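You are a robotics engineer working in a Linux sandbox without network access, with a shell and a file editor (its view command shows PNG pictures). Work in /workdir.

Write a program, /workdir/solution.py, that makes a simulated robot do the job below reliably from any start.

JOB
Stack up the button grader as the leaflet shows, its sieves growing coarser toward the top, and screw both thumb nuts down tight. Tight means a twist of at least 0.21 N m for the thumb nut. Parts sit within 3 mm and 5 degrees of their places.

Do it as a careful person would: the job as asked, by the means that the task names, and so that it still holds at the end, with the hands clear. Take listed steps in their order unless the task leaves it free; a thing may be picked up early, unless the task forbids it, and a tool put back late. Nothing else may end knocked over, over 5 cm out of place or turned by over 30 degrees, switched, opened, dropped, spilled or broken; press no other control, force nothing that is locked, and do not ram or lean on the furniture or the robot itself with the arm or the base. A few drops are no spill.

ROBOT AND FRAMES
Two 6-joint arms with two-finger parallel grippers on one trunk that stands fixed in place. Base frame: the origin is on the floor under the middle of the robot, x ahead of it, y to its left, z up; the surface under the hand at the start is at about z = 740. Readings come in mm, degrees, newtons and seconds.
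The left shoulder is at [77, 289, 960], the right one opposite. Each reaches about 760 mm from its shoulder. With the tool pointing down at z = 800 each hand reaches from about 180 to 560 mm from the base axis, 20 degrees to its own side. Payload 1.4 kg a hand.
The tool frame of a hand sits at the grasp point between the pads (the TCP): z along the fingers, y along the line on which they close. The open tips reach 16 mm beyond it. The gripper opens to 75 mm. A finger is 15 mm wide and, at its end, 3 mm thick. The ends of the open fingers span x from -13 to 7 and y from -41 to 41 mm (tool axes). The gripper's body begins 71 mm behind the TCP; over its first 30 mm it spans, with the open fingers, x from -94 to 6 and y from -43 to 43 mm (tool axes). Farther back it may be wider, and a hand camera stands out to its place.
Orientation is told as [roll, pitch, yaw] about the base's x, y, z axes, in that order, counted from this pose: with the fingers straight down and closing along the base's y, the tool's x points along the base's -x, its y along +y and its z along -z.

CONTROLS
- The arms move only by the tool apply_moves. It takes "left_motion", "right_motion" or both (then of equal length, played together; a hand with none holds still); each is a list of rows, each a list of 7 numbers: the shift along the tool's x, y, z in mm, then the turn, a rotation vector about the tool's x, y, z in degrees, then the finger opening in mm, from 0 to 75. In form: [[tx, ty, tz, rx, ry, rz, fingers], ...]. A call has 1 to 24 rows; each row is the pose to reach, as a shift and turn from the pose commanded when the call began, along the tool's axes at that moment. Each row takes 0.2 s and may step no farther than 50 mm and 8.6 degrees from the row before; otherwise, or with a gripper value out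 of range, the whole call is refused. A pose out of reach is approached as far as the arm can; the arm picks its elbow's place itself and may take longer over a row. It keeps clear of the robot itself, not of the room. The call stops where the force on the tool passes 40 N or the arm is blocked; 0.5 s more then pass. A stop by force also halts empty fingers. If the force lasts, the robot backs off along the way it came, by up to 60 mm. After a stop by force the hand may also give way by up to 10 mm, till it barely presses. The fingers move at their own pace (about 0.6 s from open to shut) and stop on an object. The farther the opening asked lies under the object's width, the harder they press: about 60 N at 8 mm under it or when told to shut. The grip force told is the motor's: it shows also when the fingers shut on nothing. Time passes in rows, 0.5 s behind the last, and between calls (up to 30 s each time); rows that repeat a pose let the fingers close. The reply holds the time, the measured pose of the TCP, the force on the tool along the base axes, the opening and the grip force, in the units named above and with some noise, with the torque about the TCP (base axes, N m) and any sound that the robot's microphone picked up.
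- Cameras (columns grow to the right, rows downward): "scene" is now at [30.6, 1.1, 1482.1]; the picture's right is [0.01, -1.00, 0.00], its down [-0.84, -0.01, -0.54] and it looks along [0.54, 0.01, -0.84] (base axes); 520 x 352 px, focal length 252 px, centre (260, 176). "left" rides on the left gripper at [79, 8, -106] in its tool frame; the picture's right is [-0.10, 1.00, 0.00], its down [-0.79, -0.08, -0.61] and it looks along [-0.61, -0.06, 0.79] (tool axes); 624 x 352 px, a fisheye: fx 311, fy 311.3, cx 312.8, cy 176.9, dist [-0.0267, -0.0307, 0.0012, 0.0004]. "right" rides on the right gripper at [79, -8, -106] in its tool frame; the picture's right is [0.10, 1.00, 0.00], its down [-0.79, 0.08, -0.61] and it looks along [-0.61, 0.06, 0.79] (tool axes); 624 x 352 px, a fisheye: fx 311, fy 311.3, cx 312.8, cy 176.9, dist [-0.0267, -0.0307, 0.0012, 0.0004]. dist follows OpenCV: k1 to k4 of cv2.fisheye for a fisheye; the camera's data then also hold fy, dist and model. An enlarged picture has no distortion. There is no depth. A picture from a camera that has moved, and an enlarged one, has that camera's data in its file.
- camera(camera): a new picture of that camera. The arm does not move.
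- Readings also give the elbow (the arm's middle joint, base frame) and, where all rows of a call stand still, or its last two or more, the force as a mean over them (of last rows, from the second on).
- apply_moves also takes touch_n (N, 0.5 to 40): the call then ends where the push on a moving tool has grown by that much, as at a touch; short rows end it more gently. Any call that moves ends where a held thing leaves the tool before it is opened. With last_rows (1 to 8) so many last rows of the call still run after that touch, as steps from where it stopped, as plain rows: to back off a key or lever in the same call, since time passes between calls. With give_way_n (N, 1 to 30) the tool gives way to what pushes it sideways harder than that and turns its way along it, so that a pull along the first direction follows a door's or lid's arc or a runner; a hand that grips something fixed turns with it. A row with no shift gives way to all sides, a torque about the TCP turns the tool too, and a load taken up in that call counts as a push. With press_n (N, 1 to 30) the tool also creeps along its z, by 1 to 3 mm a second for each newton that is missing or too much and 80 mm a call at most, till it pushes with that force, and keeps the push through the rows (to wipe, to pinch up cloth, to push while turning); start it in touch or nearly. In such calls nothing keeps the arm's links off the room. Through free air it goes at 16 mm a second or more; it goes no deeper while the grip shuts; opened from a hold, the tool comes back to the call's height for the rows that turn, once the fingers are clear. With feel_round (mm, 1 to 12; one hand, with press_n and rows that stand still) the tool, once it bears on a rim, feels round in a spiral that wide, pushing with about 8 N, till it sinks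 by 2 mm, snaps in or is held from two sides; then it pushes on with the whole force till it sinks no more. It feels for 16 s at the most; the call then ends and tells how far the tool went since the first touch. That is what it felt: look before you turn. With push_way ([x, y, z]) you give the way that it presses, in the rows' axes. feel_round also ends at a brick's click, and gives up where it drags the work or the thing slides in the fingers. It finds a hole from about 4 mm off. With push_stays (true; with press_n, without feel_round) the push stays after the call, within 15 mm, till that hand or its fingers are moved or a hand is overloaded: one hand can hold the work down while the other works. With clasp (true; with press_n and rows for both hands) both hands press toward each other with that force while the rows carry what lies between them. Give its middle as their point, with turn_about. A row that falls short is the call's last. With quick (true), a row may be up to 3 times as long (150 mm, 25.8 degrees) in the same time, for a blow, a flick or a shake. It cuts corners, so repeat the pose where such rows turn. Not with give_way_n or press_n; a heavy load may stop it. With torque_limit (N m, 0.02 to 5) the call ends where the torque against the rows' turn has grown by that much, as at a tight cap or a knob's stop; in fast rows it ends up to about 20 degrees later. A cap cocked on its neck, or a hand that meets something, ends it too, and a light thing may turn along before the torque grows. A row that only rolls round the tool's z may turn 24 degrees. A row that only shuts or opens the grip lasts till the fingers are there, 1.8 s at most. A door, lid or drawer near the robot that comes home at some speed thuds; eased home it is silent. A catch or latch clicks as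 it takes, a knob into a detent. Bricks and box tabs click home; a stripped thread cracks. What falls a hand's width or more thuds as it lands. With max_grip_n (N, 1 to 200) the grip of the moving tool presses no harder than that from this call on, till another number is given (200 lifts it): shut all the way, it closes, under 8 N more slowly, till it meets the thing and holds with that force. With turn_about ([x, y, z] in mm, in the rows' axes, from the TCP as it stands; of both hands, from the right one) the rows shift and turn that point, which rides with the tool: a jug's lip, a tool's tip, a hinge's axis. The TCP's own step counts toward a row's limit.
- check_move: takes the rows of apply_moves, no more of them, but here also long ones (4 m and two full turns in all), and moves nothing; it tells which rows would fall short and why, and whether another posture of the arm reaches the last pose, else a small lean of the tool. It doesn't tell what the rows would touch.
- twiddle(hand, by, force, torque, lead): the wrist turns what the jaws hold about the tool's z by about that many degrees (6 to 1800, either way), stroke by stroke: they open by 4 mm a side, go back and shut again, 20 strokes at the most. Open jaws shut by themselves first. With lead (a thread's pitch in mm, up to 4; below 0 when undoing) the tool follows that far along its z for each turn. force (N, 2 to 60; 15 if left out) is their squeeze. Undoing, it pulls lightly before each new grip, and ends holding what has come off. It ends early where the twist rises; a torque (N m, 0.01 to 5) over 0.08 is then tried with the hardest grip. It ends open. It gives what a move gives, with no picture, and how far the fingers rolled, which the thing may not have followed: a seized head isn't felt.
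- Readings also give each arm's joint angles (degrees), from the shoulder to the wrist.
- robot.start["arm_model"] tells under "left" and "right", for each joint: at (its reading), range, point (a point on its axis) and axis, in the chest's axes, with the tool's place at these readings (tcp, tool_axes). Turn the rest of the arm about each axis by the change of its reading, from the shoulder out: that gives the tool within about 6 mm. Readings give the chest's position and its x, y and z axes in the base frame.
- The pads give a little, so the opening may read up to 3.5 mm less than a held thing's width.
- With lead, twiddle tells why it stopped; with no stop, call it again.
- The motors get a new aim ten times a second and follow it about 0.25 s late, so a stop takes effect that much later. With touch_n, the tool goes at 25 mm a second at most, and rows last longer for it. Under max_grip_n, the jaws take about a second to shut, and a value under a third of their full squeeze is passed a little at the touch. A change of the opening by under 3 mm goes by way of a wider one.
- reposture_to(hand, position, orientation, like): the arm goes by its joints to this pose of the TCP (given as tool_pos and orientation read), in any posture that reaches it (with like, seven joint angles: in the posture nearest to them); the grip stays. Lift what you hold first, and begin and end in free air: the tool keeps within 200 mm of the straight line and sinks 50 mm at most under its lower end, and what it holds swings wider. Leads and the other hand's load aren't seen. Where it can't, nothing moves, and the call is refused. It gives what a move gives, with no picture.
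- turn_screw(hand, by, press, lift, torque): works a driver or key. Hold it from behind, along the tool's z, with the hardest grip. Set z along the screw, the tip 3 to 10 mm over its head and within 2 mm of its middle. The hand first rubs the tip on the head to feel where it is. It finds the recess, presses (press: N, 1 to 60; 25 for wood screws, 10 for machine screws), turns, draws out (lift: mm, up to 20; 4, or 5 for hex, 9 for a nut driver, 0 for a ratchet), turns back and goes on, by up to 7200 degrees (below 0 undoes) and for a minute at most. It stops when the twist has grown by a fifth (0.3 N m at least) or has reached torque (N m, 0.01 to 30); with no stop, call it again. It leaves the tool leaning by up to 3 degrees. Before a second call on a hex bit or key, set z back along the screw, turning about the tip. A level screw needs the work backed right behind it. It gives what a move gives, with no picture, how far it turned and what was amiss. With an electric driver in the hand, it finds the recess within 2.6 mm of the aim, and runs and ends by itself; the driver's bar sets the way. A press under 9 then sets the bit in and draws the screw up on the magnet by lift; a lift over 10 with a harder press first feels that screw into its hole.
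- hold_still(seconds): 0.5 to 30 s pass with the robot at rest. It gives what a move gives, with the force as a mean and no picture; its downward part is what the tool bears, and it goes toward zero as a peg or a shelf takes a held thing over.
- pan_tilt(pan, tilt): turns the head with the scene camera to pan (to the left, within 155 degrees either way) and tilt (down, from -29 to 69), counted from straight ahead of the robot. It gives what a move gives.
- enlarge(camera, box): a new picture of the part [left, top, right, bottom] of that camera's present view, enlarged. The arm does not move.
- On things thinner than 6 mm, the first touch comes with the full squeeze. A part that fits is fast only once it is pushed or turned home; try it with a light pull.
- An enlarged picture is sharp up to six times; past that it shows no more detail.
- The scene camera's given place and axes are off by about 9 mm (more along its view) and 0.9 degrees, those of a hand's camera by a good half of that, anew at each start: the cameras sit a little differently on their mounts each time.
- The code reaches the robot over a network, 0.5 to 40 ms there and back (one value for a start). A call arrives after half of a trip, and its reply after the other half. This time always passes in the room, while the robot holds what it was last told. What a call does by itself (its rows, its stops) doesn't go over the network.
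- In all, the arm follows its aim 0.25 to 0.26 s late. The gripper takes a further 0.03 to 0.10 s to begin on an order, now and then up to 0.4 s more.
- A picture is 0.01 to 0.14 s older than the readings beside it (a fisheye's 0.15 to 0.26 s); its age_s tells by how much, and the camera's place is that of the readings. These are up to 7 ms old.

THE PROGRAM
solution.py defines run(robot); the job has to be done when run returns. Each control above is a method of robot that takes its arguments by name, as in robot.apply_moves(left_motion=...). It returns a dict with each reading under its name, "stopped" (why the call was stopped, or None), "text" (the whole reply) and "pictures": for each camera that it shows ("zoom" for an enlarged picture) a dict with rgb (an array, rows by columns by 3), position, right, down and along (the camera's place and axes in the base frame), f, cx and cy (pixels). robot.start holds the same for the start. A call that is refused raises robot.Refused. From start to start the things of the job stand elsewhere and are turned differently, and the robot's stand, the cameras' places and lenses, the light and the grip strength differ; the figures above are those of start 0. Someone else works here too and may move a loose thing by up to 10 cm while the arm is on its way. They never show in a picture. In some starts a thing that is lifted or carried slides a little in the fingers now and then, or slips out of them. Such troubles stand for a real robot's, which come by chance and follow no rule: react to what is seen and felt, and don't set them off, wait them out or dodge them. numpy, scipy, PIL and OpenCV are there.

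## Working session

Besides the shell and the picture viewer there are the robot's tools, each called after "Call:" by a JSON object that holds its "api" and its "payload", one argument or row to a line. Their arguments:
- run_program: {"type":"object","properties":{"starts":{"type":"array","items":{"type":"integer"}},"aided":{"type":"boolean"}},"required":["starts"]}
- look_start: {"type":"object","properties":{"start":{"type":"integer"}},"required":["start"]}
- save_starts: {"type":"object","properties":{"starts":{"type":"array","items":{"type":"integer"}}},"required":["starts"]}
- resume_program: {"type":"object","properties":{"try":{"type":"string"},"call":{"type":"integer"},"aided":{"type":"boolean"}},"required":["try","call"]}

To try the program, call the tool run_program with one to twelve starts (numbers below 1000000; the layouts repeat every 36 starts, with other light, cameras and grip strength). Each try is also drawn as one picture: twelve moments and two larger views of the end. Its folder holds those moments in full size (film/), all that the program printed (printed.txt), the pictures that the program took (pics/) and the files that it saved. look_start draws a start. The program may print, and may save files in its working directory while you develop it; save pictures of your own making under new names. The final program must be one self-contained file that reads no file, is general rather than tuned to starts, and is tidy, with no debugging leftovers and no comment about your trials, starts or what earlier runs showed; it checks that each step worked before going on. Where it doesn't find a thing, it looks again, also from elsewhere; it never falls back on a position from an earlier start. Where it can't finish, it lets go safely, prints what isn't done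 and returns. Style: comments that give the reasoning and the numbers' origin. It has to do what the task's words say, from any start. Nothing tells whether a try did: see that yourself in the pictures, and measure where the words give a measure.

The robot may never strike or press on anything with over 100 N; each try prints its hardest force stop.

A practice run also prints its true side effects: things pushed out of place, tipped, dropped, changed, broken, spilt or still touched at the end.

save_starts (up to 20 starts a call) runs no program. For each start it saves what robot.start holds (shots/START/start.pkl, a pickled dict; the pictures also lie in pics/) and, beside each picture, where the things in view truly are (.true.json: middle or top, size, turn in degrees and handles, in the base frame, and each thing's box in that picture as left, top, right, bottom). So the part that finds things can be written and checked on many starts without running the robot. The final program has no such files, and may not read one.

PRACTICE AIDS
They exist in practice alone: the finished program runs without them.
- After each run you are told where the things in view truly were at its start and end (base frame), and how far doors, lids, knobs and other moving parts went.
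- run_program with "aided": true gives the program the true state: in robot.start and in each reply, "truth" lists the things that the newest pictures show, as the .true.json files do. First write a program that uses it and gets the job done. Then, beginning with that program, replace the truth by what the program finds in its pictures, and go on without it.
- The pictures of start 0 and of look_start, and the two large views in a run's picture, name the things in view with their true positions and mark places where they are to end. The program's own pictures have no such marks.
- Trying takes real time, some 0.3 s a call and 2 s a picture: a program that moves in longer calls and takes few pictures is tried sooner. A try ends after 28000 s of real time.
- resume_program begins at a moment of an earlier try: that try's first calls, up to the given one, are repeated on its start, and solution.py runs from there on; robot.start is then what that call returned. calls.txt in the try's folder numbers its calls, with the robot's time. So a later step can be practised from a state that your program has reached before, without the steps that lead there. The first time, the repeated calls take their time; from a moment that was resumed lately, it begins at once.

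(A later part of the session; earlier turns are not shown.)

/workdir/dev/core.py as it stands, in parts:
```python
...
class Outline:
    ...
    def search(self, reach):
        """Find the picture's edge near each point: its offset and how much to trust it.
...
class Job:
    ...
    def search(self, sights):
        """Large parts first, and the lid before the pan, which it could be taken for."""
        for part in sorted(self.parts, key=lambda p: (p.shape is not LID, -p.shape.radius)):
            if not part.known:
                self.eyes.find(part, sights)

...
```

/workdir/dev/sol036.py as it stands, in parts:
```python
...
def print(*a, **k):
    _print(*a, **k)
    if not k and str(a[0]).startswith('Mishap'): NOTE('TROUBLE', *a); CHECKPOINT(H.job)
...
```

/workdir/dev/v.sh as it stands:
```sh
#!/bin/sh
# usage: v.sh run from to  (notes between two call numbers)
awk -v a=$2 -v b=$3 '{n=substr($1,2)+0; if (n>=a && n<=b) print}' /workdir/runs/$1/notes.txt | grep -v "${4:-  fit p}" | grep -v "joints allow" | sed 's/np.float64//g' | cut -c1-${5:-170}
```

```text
truly, at the start (base frame, mm): grader base middle [561.0, -66.0, 828.0], turned -75.0 degrees; catch pan middle [304.0, -221.0, 755.0], turned 84.0 degrees; pink sieve middle [605.0, 113.0, 755.0], turned -108.0 degrees; teal sieve middle [465.0, -296.0, 755.0], turned -107.0 degrees; orange sieve middle [317.0, 136.0, 755.0], turned -9.0 degrees; purple sieve middle [608.0, -248.0, 755.0], turned -166.0 degrees; grader lid middle [468.0, 112.0, 757.0], turned -82.0 degrees; clamp bar middle [398.0, -107.0, 746.0], turned 93.0 degrees; collar middle [454.0, -33.0, 745.0], turned -16.0 degrees; collar middle [298.0, -332.0, 745.0], turned 119.0 degrees; thumb nut middle [339.0, 41.0, 750.0], turned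 48.0 degrees; thumb nut middle [276.0, -42.0, 750.0], turned 71.0 degrees; blue t-shirt middle [399.0, 360.0, 762.0], its own corners (two of the hem, then the upper outer ends) [[373.0, 376.0, 741.0], [416.0, 328.0, 776.0], [413.0, 280.0, 773.0], [363.0, 461.0, 746.0]], the middle of its top edge [502.0, 298.0, 744.0], 25% lying open; teal box left front ear middle [354.0, -421.0, 741.0], turned to -0.0 degrees (shut 90.0, open 0.0); folded pink t-shirt middle [641.0, 406.0, 770.0], turned -89.0 degrees; folded pink t-shirt middle [637.0, 399.0, 750.0], turned -91.0 degrees
truly, at the end (base frame, mm): grader base middle [542.0, -63.0, 828.0], turned -61.0 degrees; catch pan middle [542.0, -63.0, 770.0], turned -12.0 degrees; pink sieve middle [542.0, -62.0, 794.0], turned -156.0 degrees; teal sieve middle [541.0, -62.0, 818.0], turned -118.0 degrees; orange sieve middle [541.0, -63.0, 842.0], turned -72.0 degrees; purple sieve middle [540.0, -63.0, 866.0], turned -177.0 degrees; grader lid middle [541.0, -63.0, 892.0], turned -68.0 degrees; clamp bar middle [542.0, -62.0, 891.0], turned 119.0 degrees; collar middle [575.0, -121.0, 902.0], turned -24.0 degrees; collar middle [510.0, -4.0, 902.0], turned 88.0 degrees; thumb nut middle [509.0, -4.0, 917.0], turned 145.0 degrees; thumb nut middle [574.0, -122.0, 917.0], turned 164.0 degrees; teal box inner wall middle [305.0, -550.0, 741.0], turned to -0.0 degrees (shut 90.0, open 0.0); teal box wall top middle [331.0, -550.0, 741.0], turned to -0.0 degrees (shut 90.0, open 0.0); teal box left front ear middle [354.0, -421.0, 741.0], turned to -0.0 degrees (shut 90.0, open 0.0); teal box front wall middle [356.0, -550.0, 741.0], turned to -0.0 degrees (shut 90.0, open 0.0)
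truly, parts that move: teal box left front ear turns from 90 (shut) to 0 (open) degrees: -0 at the start, -0 to -0 on the way, -0 at the end; teal box left side turns from 90 (shut) to 0 (open) degrees: 0 at the start, 0 to 0 on the way, 0 at the end; teal box left back ear turns from 90 (shut) to 0 (open) degrees: 0 at the start, 0 to 0 on the way, 0 at the end; teal box inner wall turns from 90 (shut) to 0 (open) degrees: -0 at the start, -0 to -0 on the way, -0 at the end; teal box wall top turns from 90 (shut) to 0 (open) degrees: -0 at the start, -0 to -0 on the way, -0 at the end; teal box front wall turns from 90 (shut) to 0 (open) degrees: -0 at the start, -0 to -0 on the way, -0 at the end; teal box left lid wing turns from 90 (shut) to 0 (open) degrees: 0 at the start, 0 to 0 on the way, 0 at the end; teal box lid turns from 90 (shut) to 0 (open) degrees: -0 at the start, -0 to -0 on the way, -0 at the end
Mishap: the left arm stopped: stopped in row 7 (left hand): the held thing left the tool; the commanded pose is now the measured one.
Mishap: the pink sieve is not where it was seen.
Mishap: a pose is out of the right arm's reach.
Mishap: the lid cannot be seated as it is held.
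The grader is stacked up and tight.

start 184: the program ran to its end; ended at 1458 s after 892 calls; force stops 0; side effects: none; picture: runs/036_start184/film.png
truly, at the start (base frame, mm): grader base middle [575.0, 3.0, 828.0], turned 76.0 degrees; catch pan middle [348.0, -226.0, 755.0], turned -178.0 degrees; pink sieve middle [642.0, 210.0, 755.0], turned -98.0 degrees; teal sieve middle [472.0, -181.0, 755.0], turned -92.0 degrees; orange sieve middle [335.0, 216.0, 755.0], turned 30.0 degrees; purple sieve middle [626.0, -202.0, 755.0], turned 52.0 degrees; grader lid middle [475.0, 205.0, 757.0], turned -6.0 degrees; clamp bar middle [386.0, 46.0, 746.0], turned -81.0 degrees; collar middle [300.0, -90.0, 745.0], turned -26.0 degrees; collar middle [466.0, -58.0, 745.0], turned 144.0 degrees; thumb nut middle [355.0, -75.0, 750.0], turned 26.0 degrees; thumb nut middle [299.0, 79.0, 750.0], turned 53.0 degrees; teal box left front ear middle [354.0, -321.0, 741.0], turned to -0.0 degrees (shut 90.0, open 0.0); teal box left side middle [443.0, -321.0, 741.0], turned to 0.0 degrees (shut 90.0, open 0.0); teal box left back ear middle [529.0, -321.0, 741.0], turned to 0.0 degrees (shut 90.0, open 0.0); teal box front wall middle [356.0, -450.0, 741.0], turned to -0.0 degrees (shut 90.0, open 0.0)
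truly, at the end (base frame, mm): grader base middle [575.0, 3.0, 828.0], turned 76.0 degrees; catch pan middle [575.0, 3.0, 770.0], turned -115.0 degrees; pink sieve middle [575.0, 3.0, 794.0], turned -152.0 degrees; teal sieve middle [575.0, 3.0, 818.0], turned -70.0 degrees; orange sieve middle [576.0, 2.0, 842.0], turned 5.0 degrees; purple sieve middle [577.0, 1.0, 866.0], turned 93.0 degrees; grader lid middle [577.0, 2.0, 892.0], turned -15.0 degrees; clamp bar middle [576.0, 3.0, 891.0], turned -104.0 degrees; collar middle [592.0, 68.0, 902.0], turned 23.0 degrees; collar middle [560.0, -62.0, 902.0], turned 157.0 degrees; thumb nut middle [592.0, 68.0, 918.0], turned -141.0 degrees; thumb nut middle [559.0, -62.0, 917.0], turned 125.0 degrees; teal box inner wall middle [305.0, -450.0, 741.0], turned to -0.0 degrees (shut 90.0, open 0.0); teal box wall top middle [331.0, -450.0, 741.0], turned to -0.0 degrees (shut 90.0, open 0.0); teal box front wall middle [356.0, -450.0, 741.0], turned to -0.0 degrees (shut 90.0, open 0.0); blue t-shirt middle [399.0, 460.0, 762.0], its own corners (two of the hem, then the upper outer ends) [[373.0, 476.0, 741.0], [416.0, 428.0, 776.0], [413.0, 380.0, 773.0], [363.0, 561.0, 746.0]], the middle of its top edge [502.0, 398.0, 744.0], 25% lying open
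truly, parts that move: teal box left front ear turns from 90 (shut) to 0 (open) degrees: -0 at the start, -0 to -0 on the way, -0 at the end; teal box left side turns from 90 (shut) to 0 (open) degrees: 0 at the start, 0 to 0 on the way, 0 at the end; teal box left back ear turns from 90 (shut) to 0 (open) degrees: 0 at the start, 0 to 0 on the way, 0 at the end; teal box front wall turns from 90 (shut) to 0 (open) degrees: -0 at the start, -0 to -0 on the way, -0 at the end; teal box inner wall turns from 90 (shut) to 0 (open) degrees: -0 at the start, -0 to -0 on the way, -0 at the end; teal box wall top turns from 90 (shut) to 0 (open) degrees: -0 at the start, -0 to -0 on the way, -0 at the end; teal box right front ear turns from 90 (shut) to 0 (open) degrees: -0 at the start, -0 to -0 on the way, -0 at the end; teal box left lid wing turns from 90 (shut) to 0 (open) degrees: 0 at the start, 0 to 0 on the way, 0 at the end
The grader is stacked up and tight.

start 196: the program ran to its end; ended at 735 s after 472 calls; force stops 0; side effects: none; picture: runs/036_start196/film.png
truly, at the start (base frame, mm): grader base middle [532.0, 110.0, 828.0], turned -177.0 degrees; catch pan middle [326.0, -106.0, 755.0], turned -97.0 degrees; pink sieve middle [615.0, 270.0, 755.0], turned -83.0 degrees; teal sieve middle [486.0, -91.0, 755.0], turned -91.0 degrees; orange sieve middle [340.0, 231.0, 755.0], turned -88.0 degrees; purple sieve middle [608.0, -104.0, 755.0], turned 96.0 degrees; grader lid middle [457.0, 270.0, 757.0], turned -89.0 degrees; clamp bar middle [392.0, 75.0, 746.0], turned -87.0 degrees; collar middle [651.0, 53.0, 745.0], turned -95.0 degrees; collar middle [321.0, -204.0, 745.0], turned 35.0 degrees; thumb nut middle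 [299.0, -7.0, 750.0], turned -133.0 degrees; thumb nut middle [409.0, -201.0, 750.0], turned -53.0 degrees; teal box left front ear middle [354.0, -271.0, 741.0], turned to -0.0 degrees (shut 90.0, open 0.0); teal box left side middle [443.0, -271.0, 741.0], turned to 0.0 degrees (shut 90.0, open 0.0); teal box inner wall middle [305.0, -400.0, 741.0], turned to -0.0 degrees (shut 90.0, open 0.0); teal box left back ear middle [529.0, -271.0, 741.0], turned to 0.0 degrees (shut 90.0, open 0.0)
truly, at the end (base frame, mm): grader base middle [532.0, 110.0, 828.0], turned -177.0 degrees; catch pan middle [532.0, 110.0, 770.0], turned -57.0 degrees; pink sieve middle [531.0, 110.0, 794.0], turned -96.0 degrees; teal sieve middle [532.0, 110.0, 818.0], turned -80.0 degrees; orange sieve middle [533.0, 111.0, 842.0], turned -67.0 degrees; purple sieve middle [532.0, 110.0, 866.0], turned 113.0 degrees; grader lid middle [532.0, 110.0, 892.0], turned -98.0 degrees; clamp bar middle [533.0, 109.0, 891.0], turned 3.0 degrees; collar middle [651.0, 53.0, 745.0], turned -95.0 degrees; collar middle [321.0, -204.0, 745.0], turned 35.0 degrees; thumb nut middle [299.0, -7.0, 750.0], turned -133.0 degrees; thumb nut middle [409.0, -201.0, 750.0], turned -53.0 degrees; teal box inner wall middle [305.0, -400.0, 741.0], turned to -0.0 degrees (shut 90.0, open 0.0); teal box wall top middle [331.0, -400.0, 741.0], turned to -0.0 degrees (shut 90.0, open 0.0); teal box right front ear middle [354.0, -529.0, 741.0], turned to -0.0 degrees (shut 90.0, open 0.0); teal box front wall middle [356.0, -400.0, 741.0], turned to -0.0 degrees (shut 90.0, open 0.0)
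truly, parts that move: teal box left front ear turns from 90 (shut) to 0 (open) degrees: -0 at the start, -0 to -0 on the way, -0 at the end; teal box left side turns from 90 (shut) to 0 (open) degrees: 0 at the start, 0 to 0 on the way, 0 at the end; teal box inner wall turns from 90 (shut) to 0 (open) degrees: -0 at the start, -0 to -0 on the way, -0 at the end; teal box left back ear turns from 90 (shut) to 0 (open) degrees: 0 at the start, 0 to 0 on the way, 0 at the end; teal box wall top turns from 90 (shut) to 0 (open) degrees: -0 at the start, -0 to -0 on the way, -0 at the end; teal box right front ear turns from 90 (shut) to 0 (open) degrees: -0 at the start, -0 to -0 on the way, -0 at the end; teal box front wall turns from 90 (shut) to 0 (open) degrees: -0 at the start, -0 to -0 on the way, -0 at the end; teal box left lid wing turns from 90 (shut) to 0 (open) degrees: 0 at the start, 0 to 0 on the way, 0 at the end
Mishap: the clamp bar does not sit right.
Mishap: the clamp bar is not where it was seen.
Mishap: no hand can bring the clamp bar to its seat.
Mishap: no hand can bring the clamp bar to its seat.
Mishap: no hand can bring the clamp bar to its seat.
Mishap: no hand can bring the clamp bar to its seat.
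Mishap: no hand can bring the clamp bar to its seat.
Giving up: the same step has failed seven times.
Not done: the clamp bar is not in place; the collar is not in place; the collar is not in place; the thumb nut is not in place; the thumb nut is not in place; a thumb nut is not tight; a thumb nut is not tight.

start 180: the program ran to its end; ended at 1344 s after 829 calls; force stops 0; side effects: none; picture: runs/036_start180/film.png
truly, at the start (base frame, mm): grader base middle [540.0, -43.0, 828.0], turned -92.0 degrees; catch pan middle [386.0, -253.0, 755.0], turned -108.0 degrees; pink sieve middle [660.0, 201.0, 755.0], turned -167.0 degrees; teal sieve middle [519.0, -233.0, 755.0], turned -93.0 degrees; orange sieve middle [380.0, 188.0, 755.0], turned -74.0 degrees; purple sieve middle [663.0, -231.0, 755.0], turned -104.0 degrees; grader lid middle [517.0, 129.0, 757.0], turned -101.0 degrees; clamp bar middle [435.0, -36.0, 746.0], turned -92.0 degrees; collar middle [346.0, -19.0, 745.0], turned -69.0 degrees; collar middle [386.0, 47.0, 745.0], turned -117.0 degrees; thumb nut middle [330.0, 65.0, 750.0], turned -8.0 degrees; thumb nut middle [360.0, -97.0, 750.0], turned 29.0 degrees; teal box left front ear middle [404.0, -371.0, 741.0], turned to -0.0 degrees (shut 90.0, open 0.0); teal box left side middle [493.0, -371.0, 741.0], turned to 0.0 degrees (shut 90.0, open 0.0); blue t-shirt middle [449.0, 411.0, 762.0], its own corners (two of the hem, then the upper outer ends) [[422.0, 426.0, 741.0], [466.0, 378.0, 776.0], [463.0, 330.0, 773.0], [413.0, 511.0, 746.0]], the middle of its top edge [552.0, 348.0, 744.0], 25% lying open; teal box left back ear middle [579.0, -371.0, 741.0], turned to 0.0 degrees (shut 90.0, open 0.0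)
truly, at the end (base frame, mm): grader base middle [541.0, -43.0, 828.0], turned -92.0 degrees; catch pan middle [541.0, -43.0, 770.0], turned -52.0 degrees; pink sieve middle [541.0, -43.0, 794.0], turned 152.0 degrees; teal sieve middle [541.0, -43.0, 818.0], turned -43.0 degrees; orange sieve middle [540.0, -42.0, 842.0], turned -97.0 degrees; purple sieve middle [540.0, -43.0, 866.0], turned -83.0 degrees; grader lid middle [541.0, -43.0, 892.0], turned -125.0 degrees; clamp bar middle [541.0, -43.0, 891.0], turned -92.0 degrees; collar middle [539.0, -110.0, 902.0], turned -85.0 degrees; collar middle [544.0, 25.0, 902.0], turned -124.0 degrees; thumb nut middle [543.0, 24.0, 918.0], turned 138.0 degrees; thumb nut middle [538.0, -110.0, 917.0], turned 151.0 degrees; teal box inner wall middle [355.0, -500.0, 741.0], turned to -0.0 degrees (shut 90.0, open 0.0); teal box wall top middle [381.0, -500.0, 741.0], turned to -0.0 degrees (shut 90.0, open 0.0); teal box front wall middle [407.0, -500.0, 741.0], turned to -0.0 degrees (shut 90.0, open 0.0); teal box left front ear middle [404.0, -371.0, 741.0], turned to -0.0 degrees (shut 90.0, open 0.0)
truly, parts that move: teal box left front ear turns from 90 (shut) to 0 (open) degrees: -0 at the start, -0 to -0 on the way, -0 at the end; teal box left side turns from 90 (shut) to 0 (open) degrees: 0 at the start, 0 to 0 on the way, 0 at the end; teal box left back ear turns from 90 (shut) to 0 (open) degrees: 0 at the start, 0 to 0 on the way, 0 at the end; teal box inner wall turns from 90 (shut) to 0 (open) degrees: -0 at the start, -0 to -0 on the way, -0 at the end; teal box wall top turns from 90 (shut) to 0 (open) degrees: -0 at the start, -0 to -0 on the way, -0 at the end; teal box front wall turns from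 90 (shut) to 0 (open) degrees: -0 at the start, -0 to -0 on the way, -0 at the end; teal box left lid wing turns from 90 (shut) to 0 (open) degrees: 0 at the start, 0 to 0 on the way, 0 at the end
The grader is stacked up and tight.

start 181: the program ran to its end; ended at 1260 s after 806 calls; force stops 0; side effects: none; picture: runs/036_start181/film.png
truly, at the start (base frame, mm): grader base middle [532.0, -98.0, 828.0], turned 140.0 degrees; catch pan middle [346.0, -291.0, 755.0], turned -175.0 degrees; pink sieve middle [635.0, 102.0, 755.0], turned -90.0 degrees; teal sieve middle [477.0, -308.0, 755.0], turned -90.0 degrees; orange sieve middle [316.0, 118.0, 755.0], turned -157.0 degrees; purple sieve middle [633.0, -293.0, 755.0], turned -50.0 degrees; grader lid middle [469.0, 133.0, 757.0], turned -65.0 degrees; clamp bar middle [386.0, -82.0, 746.0], turned -96.0 degrees; collar middle [470.0, 28.0, 745.0], turned 91.0 degrees; collar middle [253.0, -186.0, 745.0], turned 146.0 degrees; thumb nut middle [320.0, -50.0, 750.0], turned -73.0 degrees; thumb nut middle [316.0, -116.0, 750.0], turned -121.0 degrees; teal box left front ear middle [354.0, -421.0, 741.0], turned to -0.0 degrees (shut 90.0, open 0.0); teal box left side middle [443.0, -421.0, 741.0], turned to 0.0 degrees (shut 90.0, open 0.0); teal box left back ear middle [529.0, -421.0, 741.0], turned to 0.0 degrees (shut 90.0, open 0.0); teal box inner wall middle [305.0, -550.0, 741.0], turned to -0.0 degrees (shut 90.0, open 0.0)
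truly, at the end (base frame, mm): grader base middle [532.0, -98.0, 828.0], turned 140.0 degrees; catch pan middle [532.0, -98.0, 770.0], turned 159.0 degrees; pink sieve middle [532.0, -98.0, 794.0], turned -111.0 degrees; teal sieve middle [532.0, -97.0, 818.0], turned -90.0 degrees; orange sieve middle [532.0, -96.0, 842.0], turned 146.0 degrees; purple sieve middle [533.0, -97.0, 866.0], turned -16.0 degrees; grader lid middle [533.0, -97.0, 892.0], turned -80.0 degrees; clamp bar middle [532.0, -98.0, 891.0], turned -40.0 degrees; collar middle [480.0, -56.0, 902.0], turned 98.0 degrees; collar middle [584.0, -141.0, 902.0], turned 73.0 degrees; thumb nut middle [480.0, -55.0, 917.0], turned 49.0 degrees; thumb nut middle [583.0, -140.0, 917.0], turned 2.0 degrees; teal box inner wall middle [305.0, -550.0, 741.0], turned to -0.0 degrees (shut 90.0, open 0.0); teal box wall top middle [331.0, -550.0, 741.0], turned to -0.0 degrees (shut 90.0, open 0.0); teal box left front ear middle [354.0, -421.0, 741.0], turned to -0.0 degrees (shut 90.0, open 0.0); teal box front wall middle [356.0, -550.0, 741.0], turned to -0.0 degrees (shut 90.0, open 0.0)
truly, parts that move: teal box left front ear turns from 90 (shut) to 0 (open) degrees: -0 at the start, -0 to -0 on the way, -0 at the end; teal box left side turns from 90 (shut) to 0 (open) degrees: 0 at the start, 0 to 0 on the way, 0 at the end; teal box left back ear turns from 90 (shut) to 0 (open) degrees: 0 at the start, 0 to 0 on the way, 0 at the end; teal box inner wall turns from 90 (shut) to 0 (open) degrees: -0 at the start, -0 to -0 on the way, -0 at the end; teal box wall top turns from 90 (shut) to 0 (open) degrees: -0 at the start, -0 to -0 on the way, -0 at the end; teal box front wall turns from 90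 (shut) to 0 (open) degrees: -0 at the start, -0 to -0 on the way, -0 at the end; teal box left lid wing turns from 90 (shut) to 0 (open) degrees: 0 at the start, 0 to 0 on the way, 0 at the end; teal box lid turns from 90 (shut) to 0 (open) degrees: -0 at the start, -0 to -0 on the way, -0 at the end
The grader is stacked up and tight.

start 183: the program ran to its end; ended at 1451 s after 881 calls; force stops 0; side effects: none; picture: runs/036_start183/film.png
truly, at the start (base frame, mm): grader base middle [571.0, 11.0, 828.0], turned -16.0 degrees; catch pan middle [300.0, -247.0, 755.0], turned 33.0 degrees; pink sieve middle [614.0, 172.0, 755.0], turned -91.0 degrees; teal sieve middle [451.0, -236.0, 755.0], turned -163.0 degrees; orange sieve middle [329.0, 190.0, 755.0], turned 67.0 degrees; purple sieve middle [606.0, -149.0, 755.0], turned 94.0 degrees; grader lid middle [470.0, 173.0, 757.0], turned -86.0 degrees; clamp bar middle [380.0, -70.0, 746.0], turned -78.0 degrees; collar middle [281.0, -78.0, 745.0], turned -95.0 degrees; collar middle [507.0, -126.0, 745.0], turned -45.0 degrees; thumb nut middle [305.0, -3.0, 750.0], turned -132.0 degrees; thumb nut middle [351.0, 70.0, 750.0], turned 167.0 degrees; teal box left front ear middle [354.0, -371.0, 741.0], turned to -0.0 degrees (shut 90.0, open 0.0); blue t-shirt middle [399.0, 410.0, 762.0], its own corners (two of the hem, then the upper outer ends) [[373.0, 426.0, 741.0], [416.0, 378.0, 776.0], [413.0, 330.0, 773.0], [363.0, 511.0, 746.0]], the middle of its top edge [502.0, 348.0, 744.0], 25% lying open; teal box left side middle [443.0, -371.0, 741.0], turned to 0.0 degrees (shut 90.0, open 0.0); teal box left back ear middle [529.0, -371.0, 741.0], turned to 0.0 degrees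 (shut 90.0, open 0.0)
truly, at the end (base frame, mm): grader base middle [571.0, 10.0, 828.0], turned -16.0 degrees; catch pan middle [570.0, 10.0, 770.0], turned 63.0 degrees; pink sieve middle [570.0, 10.0, 794.0], turned -158.0 degrees; teal sieve middle [571.0, 11.0, 818.0], turned -149.0 degrees; orange sieve middle [571.0, 11.0, 842.0], turned 35.0 degrees; purple sieve middle [571.0, 10.0, 866.0], turned 109.0 degrees; grader lid middle [571.0, 10.0, 892.0], turned -94.0 degrees; clamp bar middle [571.0, 9.0, 891.0], turned -17.0 degrees; collar middle [635.0, -9.0, 902.0], turned -70.0 degrees; collar middle [507.0, 28.0, 902.0], turned -31.0 degrees; thumb nut middle [635.0, -9.0, 918.0], turned -3.0 degrees; thumb nut middle [506.0, 29.0, 917.0], turned -42.0 degrees; teal box inner wall middle [305.0, -500.0, 741.0], turned to -0.0 degrees (shut 90.0, open 0.0); teal box wall top middle [331.0, -500.0, 741.0], turned to -0.0 degrees (shut 90.0, open 0.0); teal box front wall middle [356.0, -500.0, 741.0], turned to -0.0 degrees (shut 90.0, open 0.0); teal box left front ear middle [354.0, -371.0, 741.0], turned to -0.0 degrees (shut 90.0, open 0.0)
truly, parts that move: teal box left front ear turns from 90 (shut) to 0 (open) degrees: -0 at the start, -0 to -0 on the way, -0 at the end; teal box left side turns from 90 (shut) to 0 (open) degrees: 0 at the start, 0 to 0 on the way, 0 at the end; teal box left back ear turns from 90 (shut) to 0 (open) degrees: 0 at the start, 0 to 0 on the way, 0 at the end; teal box inner wall turns from 90 (shut) to 0 (open) degrees: -0 at the start, -0 to -0 on the way, -0 at the end; teal box wall top turns from 90 (shut) to 0 (open) degrees: -0 at the start, -0 to -0 on the way, -0 at the end; teal box front wall turns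 from 90 (shut) to 0 (open) degrees: -0 at the start, -0 to -0 on the way, -0 at the end; teal box left lid wing turns from 90 (shut) to 0 (open) degrees: 0 at the start, 0 to 0 on the way, 0 at the end
Mishap: the fingers closed to 31.7 mm on the knob.
The grader is stacked up and tight.

start 187: the program ran to its end; ended at 1302 s after 839 calls; force stops 0; side effects: none; picture: runs/036_start187/film.png
truly, at the start (base frame, mm): grader base middle [529.0, -51.0, 828.0], turned -24.0 degrees; catch pan middle [335.0, -213.0, 755.0], turned -92.0 degrees; pink sieve middle [607.0, 155.0, 755.0], turned -88.0 degrees; teal sieve middle [464.0, -238.0, 755.0], turned 86.0 degrees; orange sieve middle [348.0, 186.0, 755.0], turned -92.0 degrees; purple sieve middle [615.0, -238.0, 755.0], turned 59.0 degrees; grader lid middle [468.0, 147.0, 757.0], turned -91.0 degrees; clamp bar middle [381.0, -43.0, 746.0], turned -90.0 degrees; collar middle [269.0, 92.0, 745.0], turned -161.0 degrees; collar middle [325.0, -126.0, 745.0], turned 6.0 degrees; thumb nut middle [324.0, 20.0, 750.0], turned -28.0 degrees; thumb nut middle [296.0, -75.0, 750.0], turned 0.0 degrees; teal box left front ear middle [354.0, -371.0, 741.0], turned to -0.0 degrees (shut 90.0, open 0.0); teal box left side middle [443.0, -371.0, 741.0], turned to 0.0 degrees (shut 90.0, open 0.0); teal box left back ear middle [529.0, -371.0, 741.0], turned to 0.0 degrees (shut 90.0, open 0.0); teal box wall top middle [331.0, -500.0, 741.0], turned to -0.0 degrees (shut 90.0, open 0.0)
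truly, at the end (base frame, mm): grader base middle [529.0, -51.0, 828.0], turned -24.0 degrees; catch pan middle [529.0, -52.0, 770.0], turned -125.0 degrees; pink sieve middle [529.0, -52.0, 794.0], turned -129.0 degrees; teal sieve middle [528.0, -52.0, 818.0], turned 84.0 degrees; orange sieve middle [528.0, -52.0, 842.0], turned -132.0 degrees; purple sieve middle [528.0, -53.0, 866.0], turned 75.0 degrees; grader lid middle [528.0, -53.0, 892.0], turned -122.0 degrees; clamp bar middle [528.0, -52.0, 891.0], turned -24.0 degrees; collar middle [590.0, -79.0, 902.0], turned 148.0 degrees; collar middle [467.0, -25.0, 902.0], turned -11.0 degrees; thumb nut middle [468.0, -24.0, 917.0], turned 65.0 degrees; thumb nut middle [590.0, -78.0, 918.0], turned 141.0 degrees; teal box inner wall middle [305.0, -500.0, 741.0], turned to -0.0 degrees (shut 90.0, open 0.0); teal box wall top middle [331.0, -500.0, 741.0], turned to -0.0 degrees (shut 90.0, open 0.0); teal box front wall middle [357.0, -500.0, 741.0], turned to -0.0 degrees (shut 90.0, open 0.0); blue t-shirt middle [399.0, 411.0, 762.0], its own corners (two of the hem, then the upper outer ends) [[372.0, 426.0, 741.0], [416.0, 378.0, 776.0], [413.0, 330.0, 773.0], [363.0, 511.0, 746.0]], the middle of its top edge [502.0, 348.0, 744.0], 25% lying open
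truly, parts that move: teal box left front ear turns from 90 (shut) to 0 (open) degrees: -0 at the start, -0 to -0 on the way, -0 at the end; teal box left side turns from 90 (shut) to 0 (open) degrees: 0 at the start, 0 to 0 on the way, 0 at the end; teal box left back ear turns from 90 (shut) to 0 (open) degrees: 0 at the start, 0 to 0 on the way, 0 at the end; teal box wall top turns from 90 (shut) to 0 (open) degrees: -0 at the start, -0 to -0 on the way, -0 at the end; teal box inner wall turns from 90 (shut) to 0 (open) degrees: -0 at the start, -0 to -0 on the way, -0 at the end; teal box front wall turns from 90 (shut) to 0 (open) degrees: -0 at the start, -0 to -0 on the way, -0 at the end; teal box left lid wing turns from 90 (shut) to 0 (open) degrees: 0 at the start, 0 to 0 on the way, 0 at the end; teal box lid turns from 90 (shut) to 0 (open) degrees: -0 at the start, -0 to -0 on the way, -0 at the end
The grader is stacked up and tight.

start 194: the program ran to its end; ended at 1350 s after 909 calls; force stops 0; side effects: none; picture: runs/036_start194/film.png
truly, at the start (base frame, mm): grader base middle [559.0, 108.0, 828.0], turned -5.0 degrees; catch pan middle [340.0, -60.0, 755.0], turned -90.0 degrees; pink sieve middle [564.0, 276.0, 755.0], turned -94.0 degrees; teal sieve middle [469.0, -60.0, 755.0], turned 84.0 degrees; orange sieve middle [325.0, 403.0, 755.0], turned -175.0 degrees; purple sieve middle [605.0, -57.0, 755.0], turned -86.0 degrees; grader lid middle [437.0, 273.0, 757.0], turned -95.0 degrees; clamp bar middle [401.0, 100.0, 746.0], turned 98.0 degrees; collar middle [327.0, 125.0, 745.0], turned -177.0 degrees; collar middle [322.0, -160.0, 745.0], turned 20.0 degrees; thumb nut middle [323.0, 241.0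, 750.0], turned 22.0 degrees; thumb nut middle [320.0, 78.0, 750.0], turned -110.0 degrees; teal box left front ear middle [354.0, -221.0, 741.0], turned to -0.0 degrees (shut 90.0, open 0.0); teal box left side middle [443.0, -221.0, 741.0], turned to 0.0 degrees (shut 90.0, open 0.0); teal box inner wall middle [305.0, -350.0, 741.0], turned to -0.0 degrees (shut 90.0, open 0.0); teal box wall top middle [331.0, -350.0, 741.0], turned to -0.0 degrees (shut 90.0, open 0.0)
truly, at the end (base frame, mm): grader base middle [559.0, 108.0, 828.0], turned -5.0 degrees; catch pan middle [560.0, 108.0, 770.0], turned -66.0 degrees; pink sieve middle [559.0, 107.0, 794.0], turned -106.0 degrees; teal sieve middle [559.0, 107.0, 818.0], turned 101.0 degrees; orange sieve middle [559.0, 107.0, 842.0], turned 83.0 degrees; purple sieve middle [559.0, 107.0, 866.0], turned -103.0 degrees; grader lid middle [559.0, 108.0, 892.0], turned -111.0 degrees; clamp bar middle [559.0, 108.0, 891.0], turned 174.0 degrees; collar middle [492.0, 114.0, 902.0], turned -103.0 degrees; collar middle [626.0, 101.0, 902.0], turned 54.0 degrees; thumb nut middle [493.0, 114.0, 917.0], turned 104.0 degrees; thumb nut middle [626.0, 102.0, 918.0], turned 178.0 degrees; teal box right front ear middle [354.0, -479.0, 741.0], turned to -0.0 degrees (shut 90.0, open 0.0); orange button case middle [335.0, -585.0, 750.0], turned -86.0 degrees; teal box inner wall middle [305.0, -350.0, 741.0], turned to -0.0 degrees (shut 90.0, open 0.0); teal box wall top middle [331.0, -350.0, 741.0], turned to -0.0 degrees (shut 90.0, open 0.0)
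truly, parts that move: teal box left front ear turns from 90 (shut) to 0 (open) degrees: -0 at the start, -0 to -0 on the way, -0 at the end; teal box left side turns from 90 (shut) to 0 (open) degrees: 0 at the start, 0 to 0 on the way, 0 at the end; teal box inner wall turns from 90 (shut) to 0 (open) degrees: -0 at the start, -0 to -0 on the way, -0 at the end; teal box wall top turns from 90 (shut) to 0 (open) degrees: -0 at the start, -0 to -0 on the way, -0 at the end; teal box right front ear turns from 90 (shut) to 0 (open) degrees: -0 at the start, -0 to -0 on the way, -0 at the end; teal box front wall turns from 90 (shut) to 0 (open) degrees: -0 at the start, -0 to -0 on the way, -0 at the end; teal box left back ear turns from 90 (shut) to 0 (open) degrees: 0 at the start, 0 to 0 on the way, 0 at the end; teal box left lid wing turns from 90 (shut) to 0 (open) degrees: 0 at the start, 0 to 0 on the way, 0 at the end
Mishap: the base is not where it was seen.
The grader is stacked up and tight.

start 198: the program ran to its end; ended at 1492 s after 881 calls; force stops 0; side effects: none; picture: runs/036_start198/film.png
truly, at the start (base frame, mm): grader base middle [530.0, -22.0, 828.0], turned -94.0 degrees; catch pan middle [337.0, -225.0, 755.0], turned 66.0 degrees; pink sieve middle [611.0, 165.0, 755.0], turned -165.0 degrees; teal sieve middle [470.0, -210.0, 755.0], turned -90.0 degrees; orange sieve middle [329.0, 201.0, 755.0], turned 94.0 degrees; purple sieve middle [613.0, -238.0, 755.0], turned -41.0 degrees; grader lid middle [470.0, 160.0, 757.0], turned -90.0 degrees; clamp bar middle [426.0, -37.0, 746.0], turned -83.0 degrees; collar middle [315.0, 113.0, 745.0], turned 114.0 degrees; collar middle [343.0, -29.0,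 745.0], turned -132.0 degrees; thumb nut middle [274.0, -65.0, 750.0], turned -44.0 degrees; thumb nut middle [381.0, 106.0, 750.0], turned 142.0 degrees; teal box left front ear middle [354.0, -371.0, 741.0], turned to -0.0 degrees (shut 90.0, open 0.0); teal box left side middle [443.0, -371.0, 741.0], turned to 0.0 degrees (shut 90.0, open 0.0); teal box left back ear middle [529.0, -371.0, 741.0], turned to 0.0 degrees (shut 90.0, open 0.0); teal box inner wall middle [305.0, -500.0, 741.0], turned to -0.0 degrees (shut 90.0, open 0.0)
truly, at the end (base frame, mm): grader base middle [530.0, -22.0, 828.0], turned -94.0 degrees; catch pan middle [530.0, -22.0, 770.0], turned 72.0 degrees; pink sieve middle [529.0, -22.0, 794.0], turned 146.0 degrees; teal sieve middle [529.0, -22.0, 818.0], turned -42.0 degrees; orange sieve middle [529.0, -22.0, 842.0], turned 79.0 degrees; purple sieve middle [529.0, -22.0, 866.0], turned 3.0 degrees; grader lid middle [529.0, -22.0, 892.0], turned -106.0 degrees; clamp bar middle [530.0, -21.0, 891.0], turned -94.0 degrees; collar middle [526.0, -88.0, 902.0], turned 78.0 degrees; collar middle [535.0, 46.0, 902.0], turned -117.0 degrees; thumb nut middle [534.0, 45.0, 918.0], turned 177.0 degrees; thumb nut middle [525.0, -88.0, 917.0], turned -133.0 degrees; teal box inner wall middle [305.0, -500.0, 741.0], turned to -0.0 degrees (shut 90.0, open 0.0); teal box wall top middle [331.0, -500.0, 741.0], turned to -0.0 degrees (shut 90.0, open 0.0); teal box front wall middle [356.0, -500.0, 741.0], turned to -0.0 degrees (shut 90.0, open 0.0); blue t-shirt middle [399.0, 410.0, 762.0], its own corners (two of the hem, then the upper outer ends) [[373.0, 426.0, 741.0], [416.0, 378.0, 776.0], [413.0, 330.0, 773.0], [363.0, 511.0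, 746.0]], the middle of its top edge [502.0, 348.0, 744.0], 25% lying open
truly, parts that move: teal box left front ear turns from 90 (shut) to 0 (open) degrees: -0 at the start, -0 to -0 on the way, -0 at the end; teal box left side turns from 90 (shut) to 0 (open) degrees: 0 at the start, 0 to 0 on the way, 0 at the end; teal box left back ear turns from 90 (shut) to 0 (open) degrees: 0 at the start, 0 to 0 on the way, 0 at the end; teal box inner wall turns from 90 (shut) to 0 (open) degrees: -0 at the start, -0 to -0 on the way, -0 at the end; teal box wall top turns from 90 (shut) to 0 (open) degrees: -0 at the start, -0 to -0 on the way, -0 at the end; teal box front wall turns from 90 (shut) to 0 (open) degrees: -0 at the start, -0 to -0 on the way, -0 at the end; teal box left lid wing turns from 90 (shut) to 0 (open) degrees: 0 at the start, 0 to 0 on the way, 0 at the end
The grader is stacked up and tight.
```

```bash
cd /workdir; n=$(grep -m1 "TROUBLE" runs/036_start196/notes.txt | sed 's/^\[\([0-9]*\).*/\1/'); dev/v.sh 036_start196 $((n-30)) $((n+25)) "XXXX" 190 | head -120
```

```text
[280 430s]   fit p82.1 left f=371 base=0.72
[280 430s]   fit p82.2 left f=371 base=0.75
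[280 430s]   fit p82.3 left f=371 base=0.73
[280 430s]   fit p82.4 left f=371 clam=0.87 thum=0.83 thum=0.74
[280 430s] look pick base clam thum thum False
[280 430s]   err base(-3.0,2.0,-0.5) clam(-5.2,4.2,-0.0)
[281 432s]     landed [ 0.98 -0.46  0.38 -0.08 -0.21 -0.1 ]
[282 434s] gripped clamp bar 31.7 51.1
[285 438s]   fit p83.1 left f=360 clam=0.91
[285 438s]   fit p83.2 left f=360 lid=0.97 coll=0.89 thum=0.69 thum=0.76
[285 438s] look pick clam lid coll thum thum False
[285 438s]   err base(-3.1,2.2,-0.5) clam(-4.6,4.0,-0.0)
[288 444s]   fit p84.1 left f=313 clam=0.95
[288 444s]   fit p84.2 left f=313 oran=0.91 purp=0.91 lid=0.98
[288 444s]   fit p84.3 left f=313 oran=0.91 purp=0.91 lid=0.98
[288 444s] look look_at_grader clam oran purp lid [ 2.6  -2.55 54.27]
[288 444s]   err base(-3.6,3.2,-0.4) clam(-3.7,3.9,-0.1)
[291 446s]   fit p85.1 left f=321 clam=0.96
[291 446s]   fit p85.2 left f=321 oran=0.98 purp=0.89 lid=0.97
[291 446s]   fit p85.3 left f=321 oran=0.98 purp=0.89 lid=0.97
[291 446s] look enter clam oran purp lid [ 1.81 -0.09 50.51]
[291 446s]   err base(-3.7,3.3,-0.3) lid(-3.7,3.4,-0.3) clam(-3.7,3.5,0.2)
[294 451s]     landed [-0.69 -0.1  -1.01  0.23  0.37  0.02]
[296 452s]   fit p86.1 left f=315 clam=0.86
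[296 452s]   fit p86.2 left f=315 teal=0.86 oran=1.00 purp=0.78 lid=0.95
[296 452s]   fit p86.3 left f=315 teal=0.86 oran=1.00 purp=0.78 lid=0.95
[296 452s] look enter clam teal oran purp lid [ 0.89 -0.14 37.99]
[296 452s]   err base(-3.7,3.4,-0.3) lid(-3.8,3.4,-0.3) clam(-3.7,3.4,-0.4)
[298 459s] down 26.0 True [ 0.84  0.23 26.72] [-3.4, 2.4, -0.5]
[299 461s] down 16.83 True [ 0.7  -0.34 16.68] [0.2, 0.4, 0.9]
[300 462s] down 7.67 True [ 0.58 -0.36  8.07] [0.4, 0.5, 0.6]
[301 463s] down -1.5 True [ 0.75 -0.33  0.68] [0.0, -1.5, 4.1]
[303 464s]   fit p87.1 left f=313 base=0.86
[303 464s]   fit p87.2 left f=313 clam=0.97
[303 464s]   fit p87.3 left f=313 pink=0.69 teal=0.95 oran=1.00 purp=0.96 lid=0.92
[303 464s] look look_at_stack base clam pink teal oran purp lid [ 0.83 -0.61  0.82]
[303 464s]   err base(-3.9,3.6,-0.3) lid(-3.6,3.5,-0.2) clam(-3.9,4.1,-0.5)
[303 464s] release clamp bar
[307 468s]   fit p88.1 left f=348 oran=0.92 purp=0.89 lid=0.94 clam=0.66
[307 468s] look release oran purp lid clam [0.5  1.54 3.78]
[307 468s]   err base(-3.9,3.8,-0.3) clam(-4.6,6.4,3.4)
[308 470s] TROUBLE Mishap: the clamp bar does not sit right.
[308 470s] CHECKPOINT 308
[308 470s] PICK clamp bar (1.48, 'left', 28, 4.871108934367841, 52, array([ 0., -0., -0.]))
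[312 476s]   fit p89.1 left f=676 oran=0.74 purp=0.93 lid=0.89 clam=0.41
[312 476s]   fit p89.2 left f=676 oran=0.79 purp=0.86 lid=0.93
[312 476s]   fit p89.3 left f=676 clam=0.43
[312 476s]   fit p89.4 left f=676 clam=0.33
[312 476s] look pick oran purp lid clam! [0.55 1.55 3.71]
[312 476s]   err base(-4.0,3.9,-0.3) clam(-4.7,6.5,3.4)
[312 476s] TROUBLE Mishap: the clamp bar is not where it was seen.
[312 476s] CHECKPOINT 312
[323 487s]   fit p96.1 scene f=854 base=0.41
[323 487s] settle base [492.  86.] {0: 0.41}
[324 487s]   fit p97.1 scene f=825 base=0.30
[324 487s] settle base [420. 112.] {0: 0.3}
[325 487s]   fit p98.1 scene f=614 base=0.17
[325 487s] settle base [228.  90.] {0: 0.17}
[326 487s]   fit p99.1 scene f=980 base=0.41
[326 487s] settle base [ 798. -268.] {0: 0.41}
[327 487s]   fit p100.1 scene f=752 base=0.15
[327 487s] settle base [ 236. -188.] {0: 0.15}
[328 487s]   fit p101.1 scene f=840 base=0.85
[328 487s] settle base [527.85 113.82] {0: 0.85}
[329 487s]   fit p102.1 scene f=1572 clam=0.56
[329 487s] settle clamp bar [ 798. -218.] {0: 0.56}
[330 487s]   fit p103.1 scene f=1572 clam=0.45
[330 487s] settle clamp bar [ 752. -290.] {0: 0.45}
[331 487s]   fit p104.1 scene f=1572 clam=0.57
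[331 487s] settle clamp bar [728. 260.] {0: 0.57}
[332 487s]   fit p105.1 scene f=1572 clam=0.57
[332 487s] settle clamp bar [716.   0.] {0: 0.57}
[333 487s]   fit p106.1 scene f=1572 clam=0.20
[333 487s] settle clamp bar [ 748. -388.] {0: 0.2}
```

```bash
cd /workdir; for s in 180 181 183 184 186 187 189 191 193 194 198; do echo "== $s $(grep PINCH runs/036_start$s/notes.txt | sed 's/.*PINCH//; s/array.*//' | tr '\n' ' ')"; grep "LEAN\|TRUED" runs/036_start$s/notes.txt | sed 's/^\[\([0-9]*\) [0-9]*s\]/\1/; s/or\[[^]]*\] pu/pu/; s/true.*pu/| pu/; s/  */ /g' | tail -n +2 | tr '\n' ';' | cut -c1-900; echo; done
```

```text
== 180  (0.79, 'right', 35, 0.0, 65,  
690 LEAN pu[-1. -0.1] li[-0.8 -0.8] | pu[-1. 0.] li[-1. 0.];694 LEAN pu[-0.7 -0.4] li[-0.3 -1.1] | pu[-1. 0.] li[-1. -1.];697 LEAN pu[-0.7 -0.3] li[ 0.1 -0.9] | pu[-1. 0.] li[-1. -1.];700 TRUED pu[-0.7 -0.3] li[ 0.1 -0.9] | pu[-1. 0.] li[-1. 0.];

== 181  (0.74, 'right', 28, 24.0, 65,  
701 LEAN pu[0.8 0.9] li[0.8 0.9] | pu[1. 1.] li[0. 1.];705 LEAN pu[0.7 0.9] li[0.9 0.5] | pu[1. 1.] li[1. 1.];708 TRUED pu[0.7 0.9] li[0.9 0.5] | pu[1. 1.] li[1. 1.];

== 183  (0.99, 'left', 41, -24.0, 65,   (1.45, 'right', 41, 48.0, 66,  
718 LEAN pu[0.1 0.8] li[-0. 0.4] | pu[0. 0.] li[-1. 0.];734 LEAN pu[ 1. -0.4] li[ 0.5 -0.2] | pu[0. 0.] li[-1. 0.];737 LEAN pu[ 0.9 -0.9] li[ 0.4 -0.5] | pu[0. 0.] li[-1. 0.];741 LEAN pu[ 0.9 -0.9] li[ 0.3 -0.5] | pu[0. 0.] li[-1. 1.];744 TRUED pu[ 0.9 -0.9] li[ 0.3 -0.5] | pu[0. 0.] li[0. 1.];

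== 184  (1.06, 'left', 41, -24.0, 65,  
689 LEAN pu[ 1.2 -1.5] li[ 1.8 -0.8] | pu[ 1. -2.] li[ 2. -1.];693 LEAN pu[ 1. -1.5] li[ 1.6 -0.5] | pu[ 1. -2.] li[ 2. -1.];696 TRUED pu[ 1. -1.5] li[ 1.6 -0.5] | pu[ 1. -2.] li[ 2. -1.];

== 186  (0.52, 'left', 28, -16.0, 65,  
780 LEAN pu[-0.2 0.8] li[-0.2 0.6] | pu[-1. 1.] li[-1. 1.];784 LEAN pu[-0.3 0.2] li[-0.4 -0.5] | pu[-1. 0.] li[-1. 0.];787 TRUED pu[-0.3 0.2] li[-0.4 -0.5] | pu[-1. 0.] li[-1. 1.];

== 187  (0.84, 'right', 35, 56.0, 65,  
688 LEAN pu[-0.4 -0.9] li[-0. -1.] | pu[-1. 0.] li[-1. -1.];692 LEAN pu[-0.7 -0.9] li[-0.2 -1.2] | pu[-1. 0.] li[-1. -1.];695 LEAN pu[-0.8 -0.9] li[-0. -1.1] | pu[-1. 0.] li[-1. -1.];698 LEAN pu[-0.9 -1. ] li[ 0. -0.9] | pu[-1. 0.] li[0. 0.];701 TRUED pu[-0.9 -1. ] li[ 0. -0.9] | pu[-1. 0.] li[0. 0.];

== 189  (1.04, 'left', 41, 0.0, 66,  
931 LEAN pu[1.2 0.4] li[1.9 0.8] | pu[1. 1.] li[2. 1.];935 LEAN pu[1.1 0.1] li[1.7 0.1] | pu[1. 0.] li[2. 0.];938 LEAN pu[1.1 0.6] li[1.6 0.4] | pu[1. 0.] li[1. 0.];941 LEAN pu[0.1 0.4] li[1. 0.5] | pu[1. 0.] li[0. 0.];944 TRUED pu[0.1 0.4] li[1. 0.5] | pu[0. 0.] li[0. 0.];

== 191  (0.69, 'right', 35, 24.0, 66,  
814 LEAN pu[-1.6 -0.5] li[-0.9 0.1] | pu[-1. 0.] li[-1. 0.];818 LEAN pu[-1.7 -0.5] li[-1.1 0.3] | pu[-1. 0.] li[-1. 0.];821 LEAN pu[-1.9 -0.6] li[-0.4 0.5] | pu[-1. 0.] li[-1. 0.];824 TRUED pu[-1.9 -0.6] li[-0.4 0.5] | pu[-1. 0.] li[-1. 0.];

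== 193  (1.35, 'left', 50, -40.0, 66,  
806 LEAN pu[0.7 1.2] li[-0.1 1.5] | pu[1. 1.] li[0. 1.];810 LEAN pu[0.7 1.3] li[0.8 2.3] | pu[1. 1.] li[1. 2.];813 LEAN pu[0.7 1.4] li[0.9 2. ] | pu[1. 1.] li[0. 2.];816 LEAN pu[0.4 1.6] li[0.5 1.7] | pu[1. 1.] li[0. 1.];819 LEAN pu[0.2 2. ] li[0.6 0.7] | pu[1. 1.] li[0. 1.];822 TRUED pu[0.2 2. ] li[0.6 0.7] | pu[1. 1.] li[0. 1.];

== 194  (0.66, 'left', 35, -8.0, 66,  
714 LEAN pu[-1.6 -0.6] li[-2.3 -0.9] | pu[-1. -1.] li[-1. -1.];718 LEAN pu[-1.6 -0.5] li[-2.1 0. ] | pu[-1. -1.] li[-1. 0.];721 TRUED pu[-1.6 -0.5] li[-2.1 0. ] | pu[-1. -1.] li[-1. 0.];

== 198  (0.83, 'right', 35, 8.0, 65,  
710 LEAN pu[-0.6 -0.8] li[-0.9 -1.2] | pu[-1. -1.] li[-2. -1.];714 LEAN pu[-0.9 -0.8] li[-0.8 -1.2] | pu[-1. -1.] li[-2. -1.];717 LEAN pu[-0.8 -0.7] li[-0.5 -0.7] | pu[-1. -1.] li[-2. -1.];720 TRUED pu[-0.8 -0.7] li[-0.5 -0.7] | pu[-1. 0.] li[-2. 0.];
```

```bash
cd /workdir; grep -H "sit right" runs/0[23]*/notes.txt | cut -c1-140; echo; grep -h "look release" runs/03[346]*/notes.txt | python3 -c "
import sys,re,numpy as np
M=[];un=0
for l in sys.stdin:
    m=re.search(r'\[([-\d. e]+)\]\$',l.strip())
    if m: M.append([float(x) for x in m.group(1).split()])
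print(len(M))
if M: M=np.array(M);print(np.percentile(M[:,2],[1,50,90,99,100]),np.percentile(np.hypot(M[:,0],M[:,1]),[50,90,99,100]))
"; for s in 184 194; do n=$(grep -m1 PINCH runs/036_start$s/notes.txt | sed 's/^\[\([0-9]*\).*/\1/'); dev/v.sh 036_start$s $n $((n+14)) "LEAN" 150 | grep -v "fit p.*\.[123] .*base=....$" | head -18; done; python3 - <<'E'
import cv2,numpy as np
ims=[cv2.resize(cv2.imread(f),(600,600)) for f in ('runs/036_start196/fit/88.1.jpg','runs/036_start196/fit/89.1.jpg')]
cv2.imwrite('pics/a.png',np.hstack(ims))
E
```

```text
runs/032_start112/notes.txt:[247 377s] TROUBLE the purple sieve does not sit right
runs/033_start161/notes.txt:[166 257s] TROUBLE Mishap: the teal sieve does not sit right.
runs/036_start196/notes.txt:[308 470s] TROUBLE Mishap: the clamp bar does not sit right.

130
[-96.0017   0.395    0.731    1.1571   3.78  ] [  0.52368878   1.13693821 189.9065722  335.35016356]
[680 1131s] PINCH (1.06, 'left', 41, -24.0, 65, array([ 0., -0., -0.]))
[683 1136s]   fit p132.1 left f=313 purp=0.68 lid=0.81 clam=0.45 coll=0.82 coll=0.88 thum=0.89 thum=0.80
[683 1136s]   fit p132.2 left f=313 purp=0.68 lid=0.81 clam=0.45 coll=0.82 coll=0.88 thum=0.89 thum=0.80
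[683 1136s]   fit p132.3 left f=313 purp=0.68 lid=0.81 coll=0.82 coll=1.00 thum=0.89 thum=0.80
[683 1136s] look look_at_grader purp lid clam! coll coll thum thum False
[683 1136s]   err base(-11.9,-6.1,0.4)
[686 1139s]   fit p133.2 left f=313 oran=0.72 purp=0.77 lid=0.93 clam=0.61 coll=0.84 coll=0.90 thum=0.82 thum=0.82
[686 1139s] look look_at_stack base oran purp lid clam coll coll thum thum [1.63 0.06 0.02]
[686 1139s]   err base(-11.7,-6.3,0.4) purp(-11.6,-5.7,0.4) lid(-12.0,-6.0,0.4)
[689 1142s]   fit p134.2 left f=313 oran=0.88 purp=0.80 lid=0.90 clam=0.43 coll=0.86 coll=0.93 thum=0.82 thum=0.72
[689 1142s]   fit p134.3 left f=313 oran=0.88 purp=0.78 lid=0.87 coll=0.81 coll=0.93 thum=0.84 thum=0.78
[689 1142s] look look_at_stack base oran purp lid clam! coll coll thum thum [1.43 0.02 0.02]
[689 1142s]   err base(-11.4,-6.3,0.4) purp(-11.5,-5.7,0.4) lid(-11.9,-6.0,0.4)
[690 1145s]     landed [-1.14 -0.12 -0.13 -0.05  0.2  -0.15]
[691 1146s] gripped knob 14.4 36.6
[693 1147s]   fit p135.2 left f=313 teal=0.69 oran=0.75 purp=0.87 lid=0.97 clam=0.22 coll=0.85 coll=0.90 thum=0.87 thum=0.84
[693 1147s]   fit p135.3 left f=313 teal=0.68 oran=0.75 purp=0.88 lid=0.97 coll=0.85 coll=0.81 thum=0.87 thum=0.91
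[693 1147s] look look_at_stack base teal oran purp lid clam! coll coll thum thum [1.16 0.24 0.01]
[705 1104s] PINCH (0.66, 'left', 35, -8.0, 66, array([ 0., -0., -0.]))
[708 1107s]   fit p150.1 left f=313 teal=0.38 oran=0.48 purp=0.90 lid=0.91 clam=0.94 coll=0.83 thum=0.56 thum=0.90
[708 1107s]   fit p150.2 left f=313 teal=0.38 oran=0.48 purp=0.90 lid=0.91 clam=0.94 coll=0.83 thum=0.56 thum=0.90
[708 1107s]   fit p150.3 left f=313 purp=0.95 lid=0.91 clam=0.98 coll=0.83 thum=0.61 thum=0.90
[708 1107s] look look_at_grader teal! oran! purp lid clam coll thum thum False
[708 1107s]   err base(-14.0,2.7,-0.1)
[711 1110s]   fit p151.1 left f=326 oran=0.65 purp=0.92 lid=0.94 clam=0.91 coll=0.81 thum=0.57 thum=0.92
[711 1110s]   fit p151.2 left f=326 oran=0.65 purp=0.92 lid=0.94 clam=0.91 coll=0.81 thum=0.57 thum=0.92
[711 1110s] look look_at_stack oran purp lid clam coll thum thum [-0.69 -1.18 -0.05]
[711 1110s]   err base(-14.0,2.8,-0.1) purp(-14.2,3.0,-0.1) lid(-14.6,2.9,-0.1)
[714 1113s]   fit p152.1 left f=313 teal=0.57 oran=0.82 purp=0.90 lid=0.92 clam=0.10 coll=0.59 coll=0.85 thum=0.59 thum=0.76
[714 1113s]   fit p152.2 left f=313 teal=0.57 oran=0.82 purp=0.90 lid=0.92 clam=0.10 coll=0.59 coll=0.85 thum=0.59 thum=0.76
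[714 1113s]   fit p152.3 left f=313 teal=0.59 oran=0.82 purp=0.90 lid=0.92 coll=0.53 coll=0.85 thum=0.60 thum=0.77
[714 1113s] look look_at_stack teal oran purp lid clam! coll coll thum thum [-0.7  -1.26 -0.05]
[714 1113s]   err base(-14.0,2.7,-0.0) purp(-14.0,3.0,-0.0) lid(-14.6,2.8,-0.1)
[715 1117s]     landed [-0.73 -0.15 -0.26  0.13  0.36 -0.14]
[716 1119s] gripped knob 14.8 38.4
[718 1120s]   fit p153.1 left f=313 catc=0.17 pink=0.87 teal=1.00 oran=0.69 purp=0.94 lid=0.85 clam=0.06 coll=0.59 thum=0.90 thum=0.55
```

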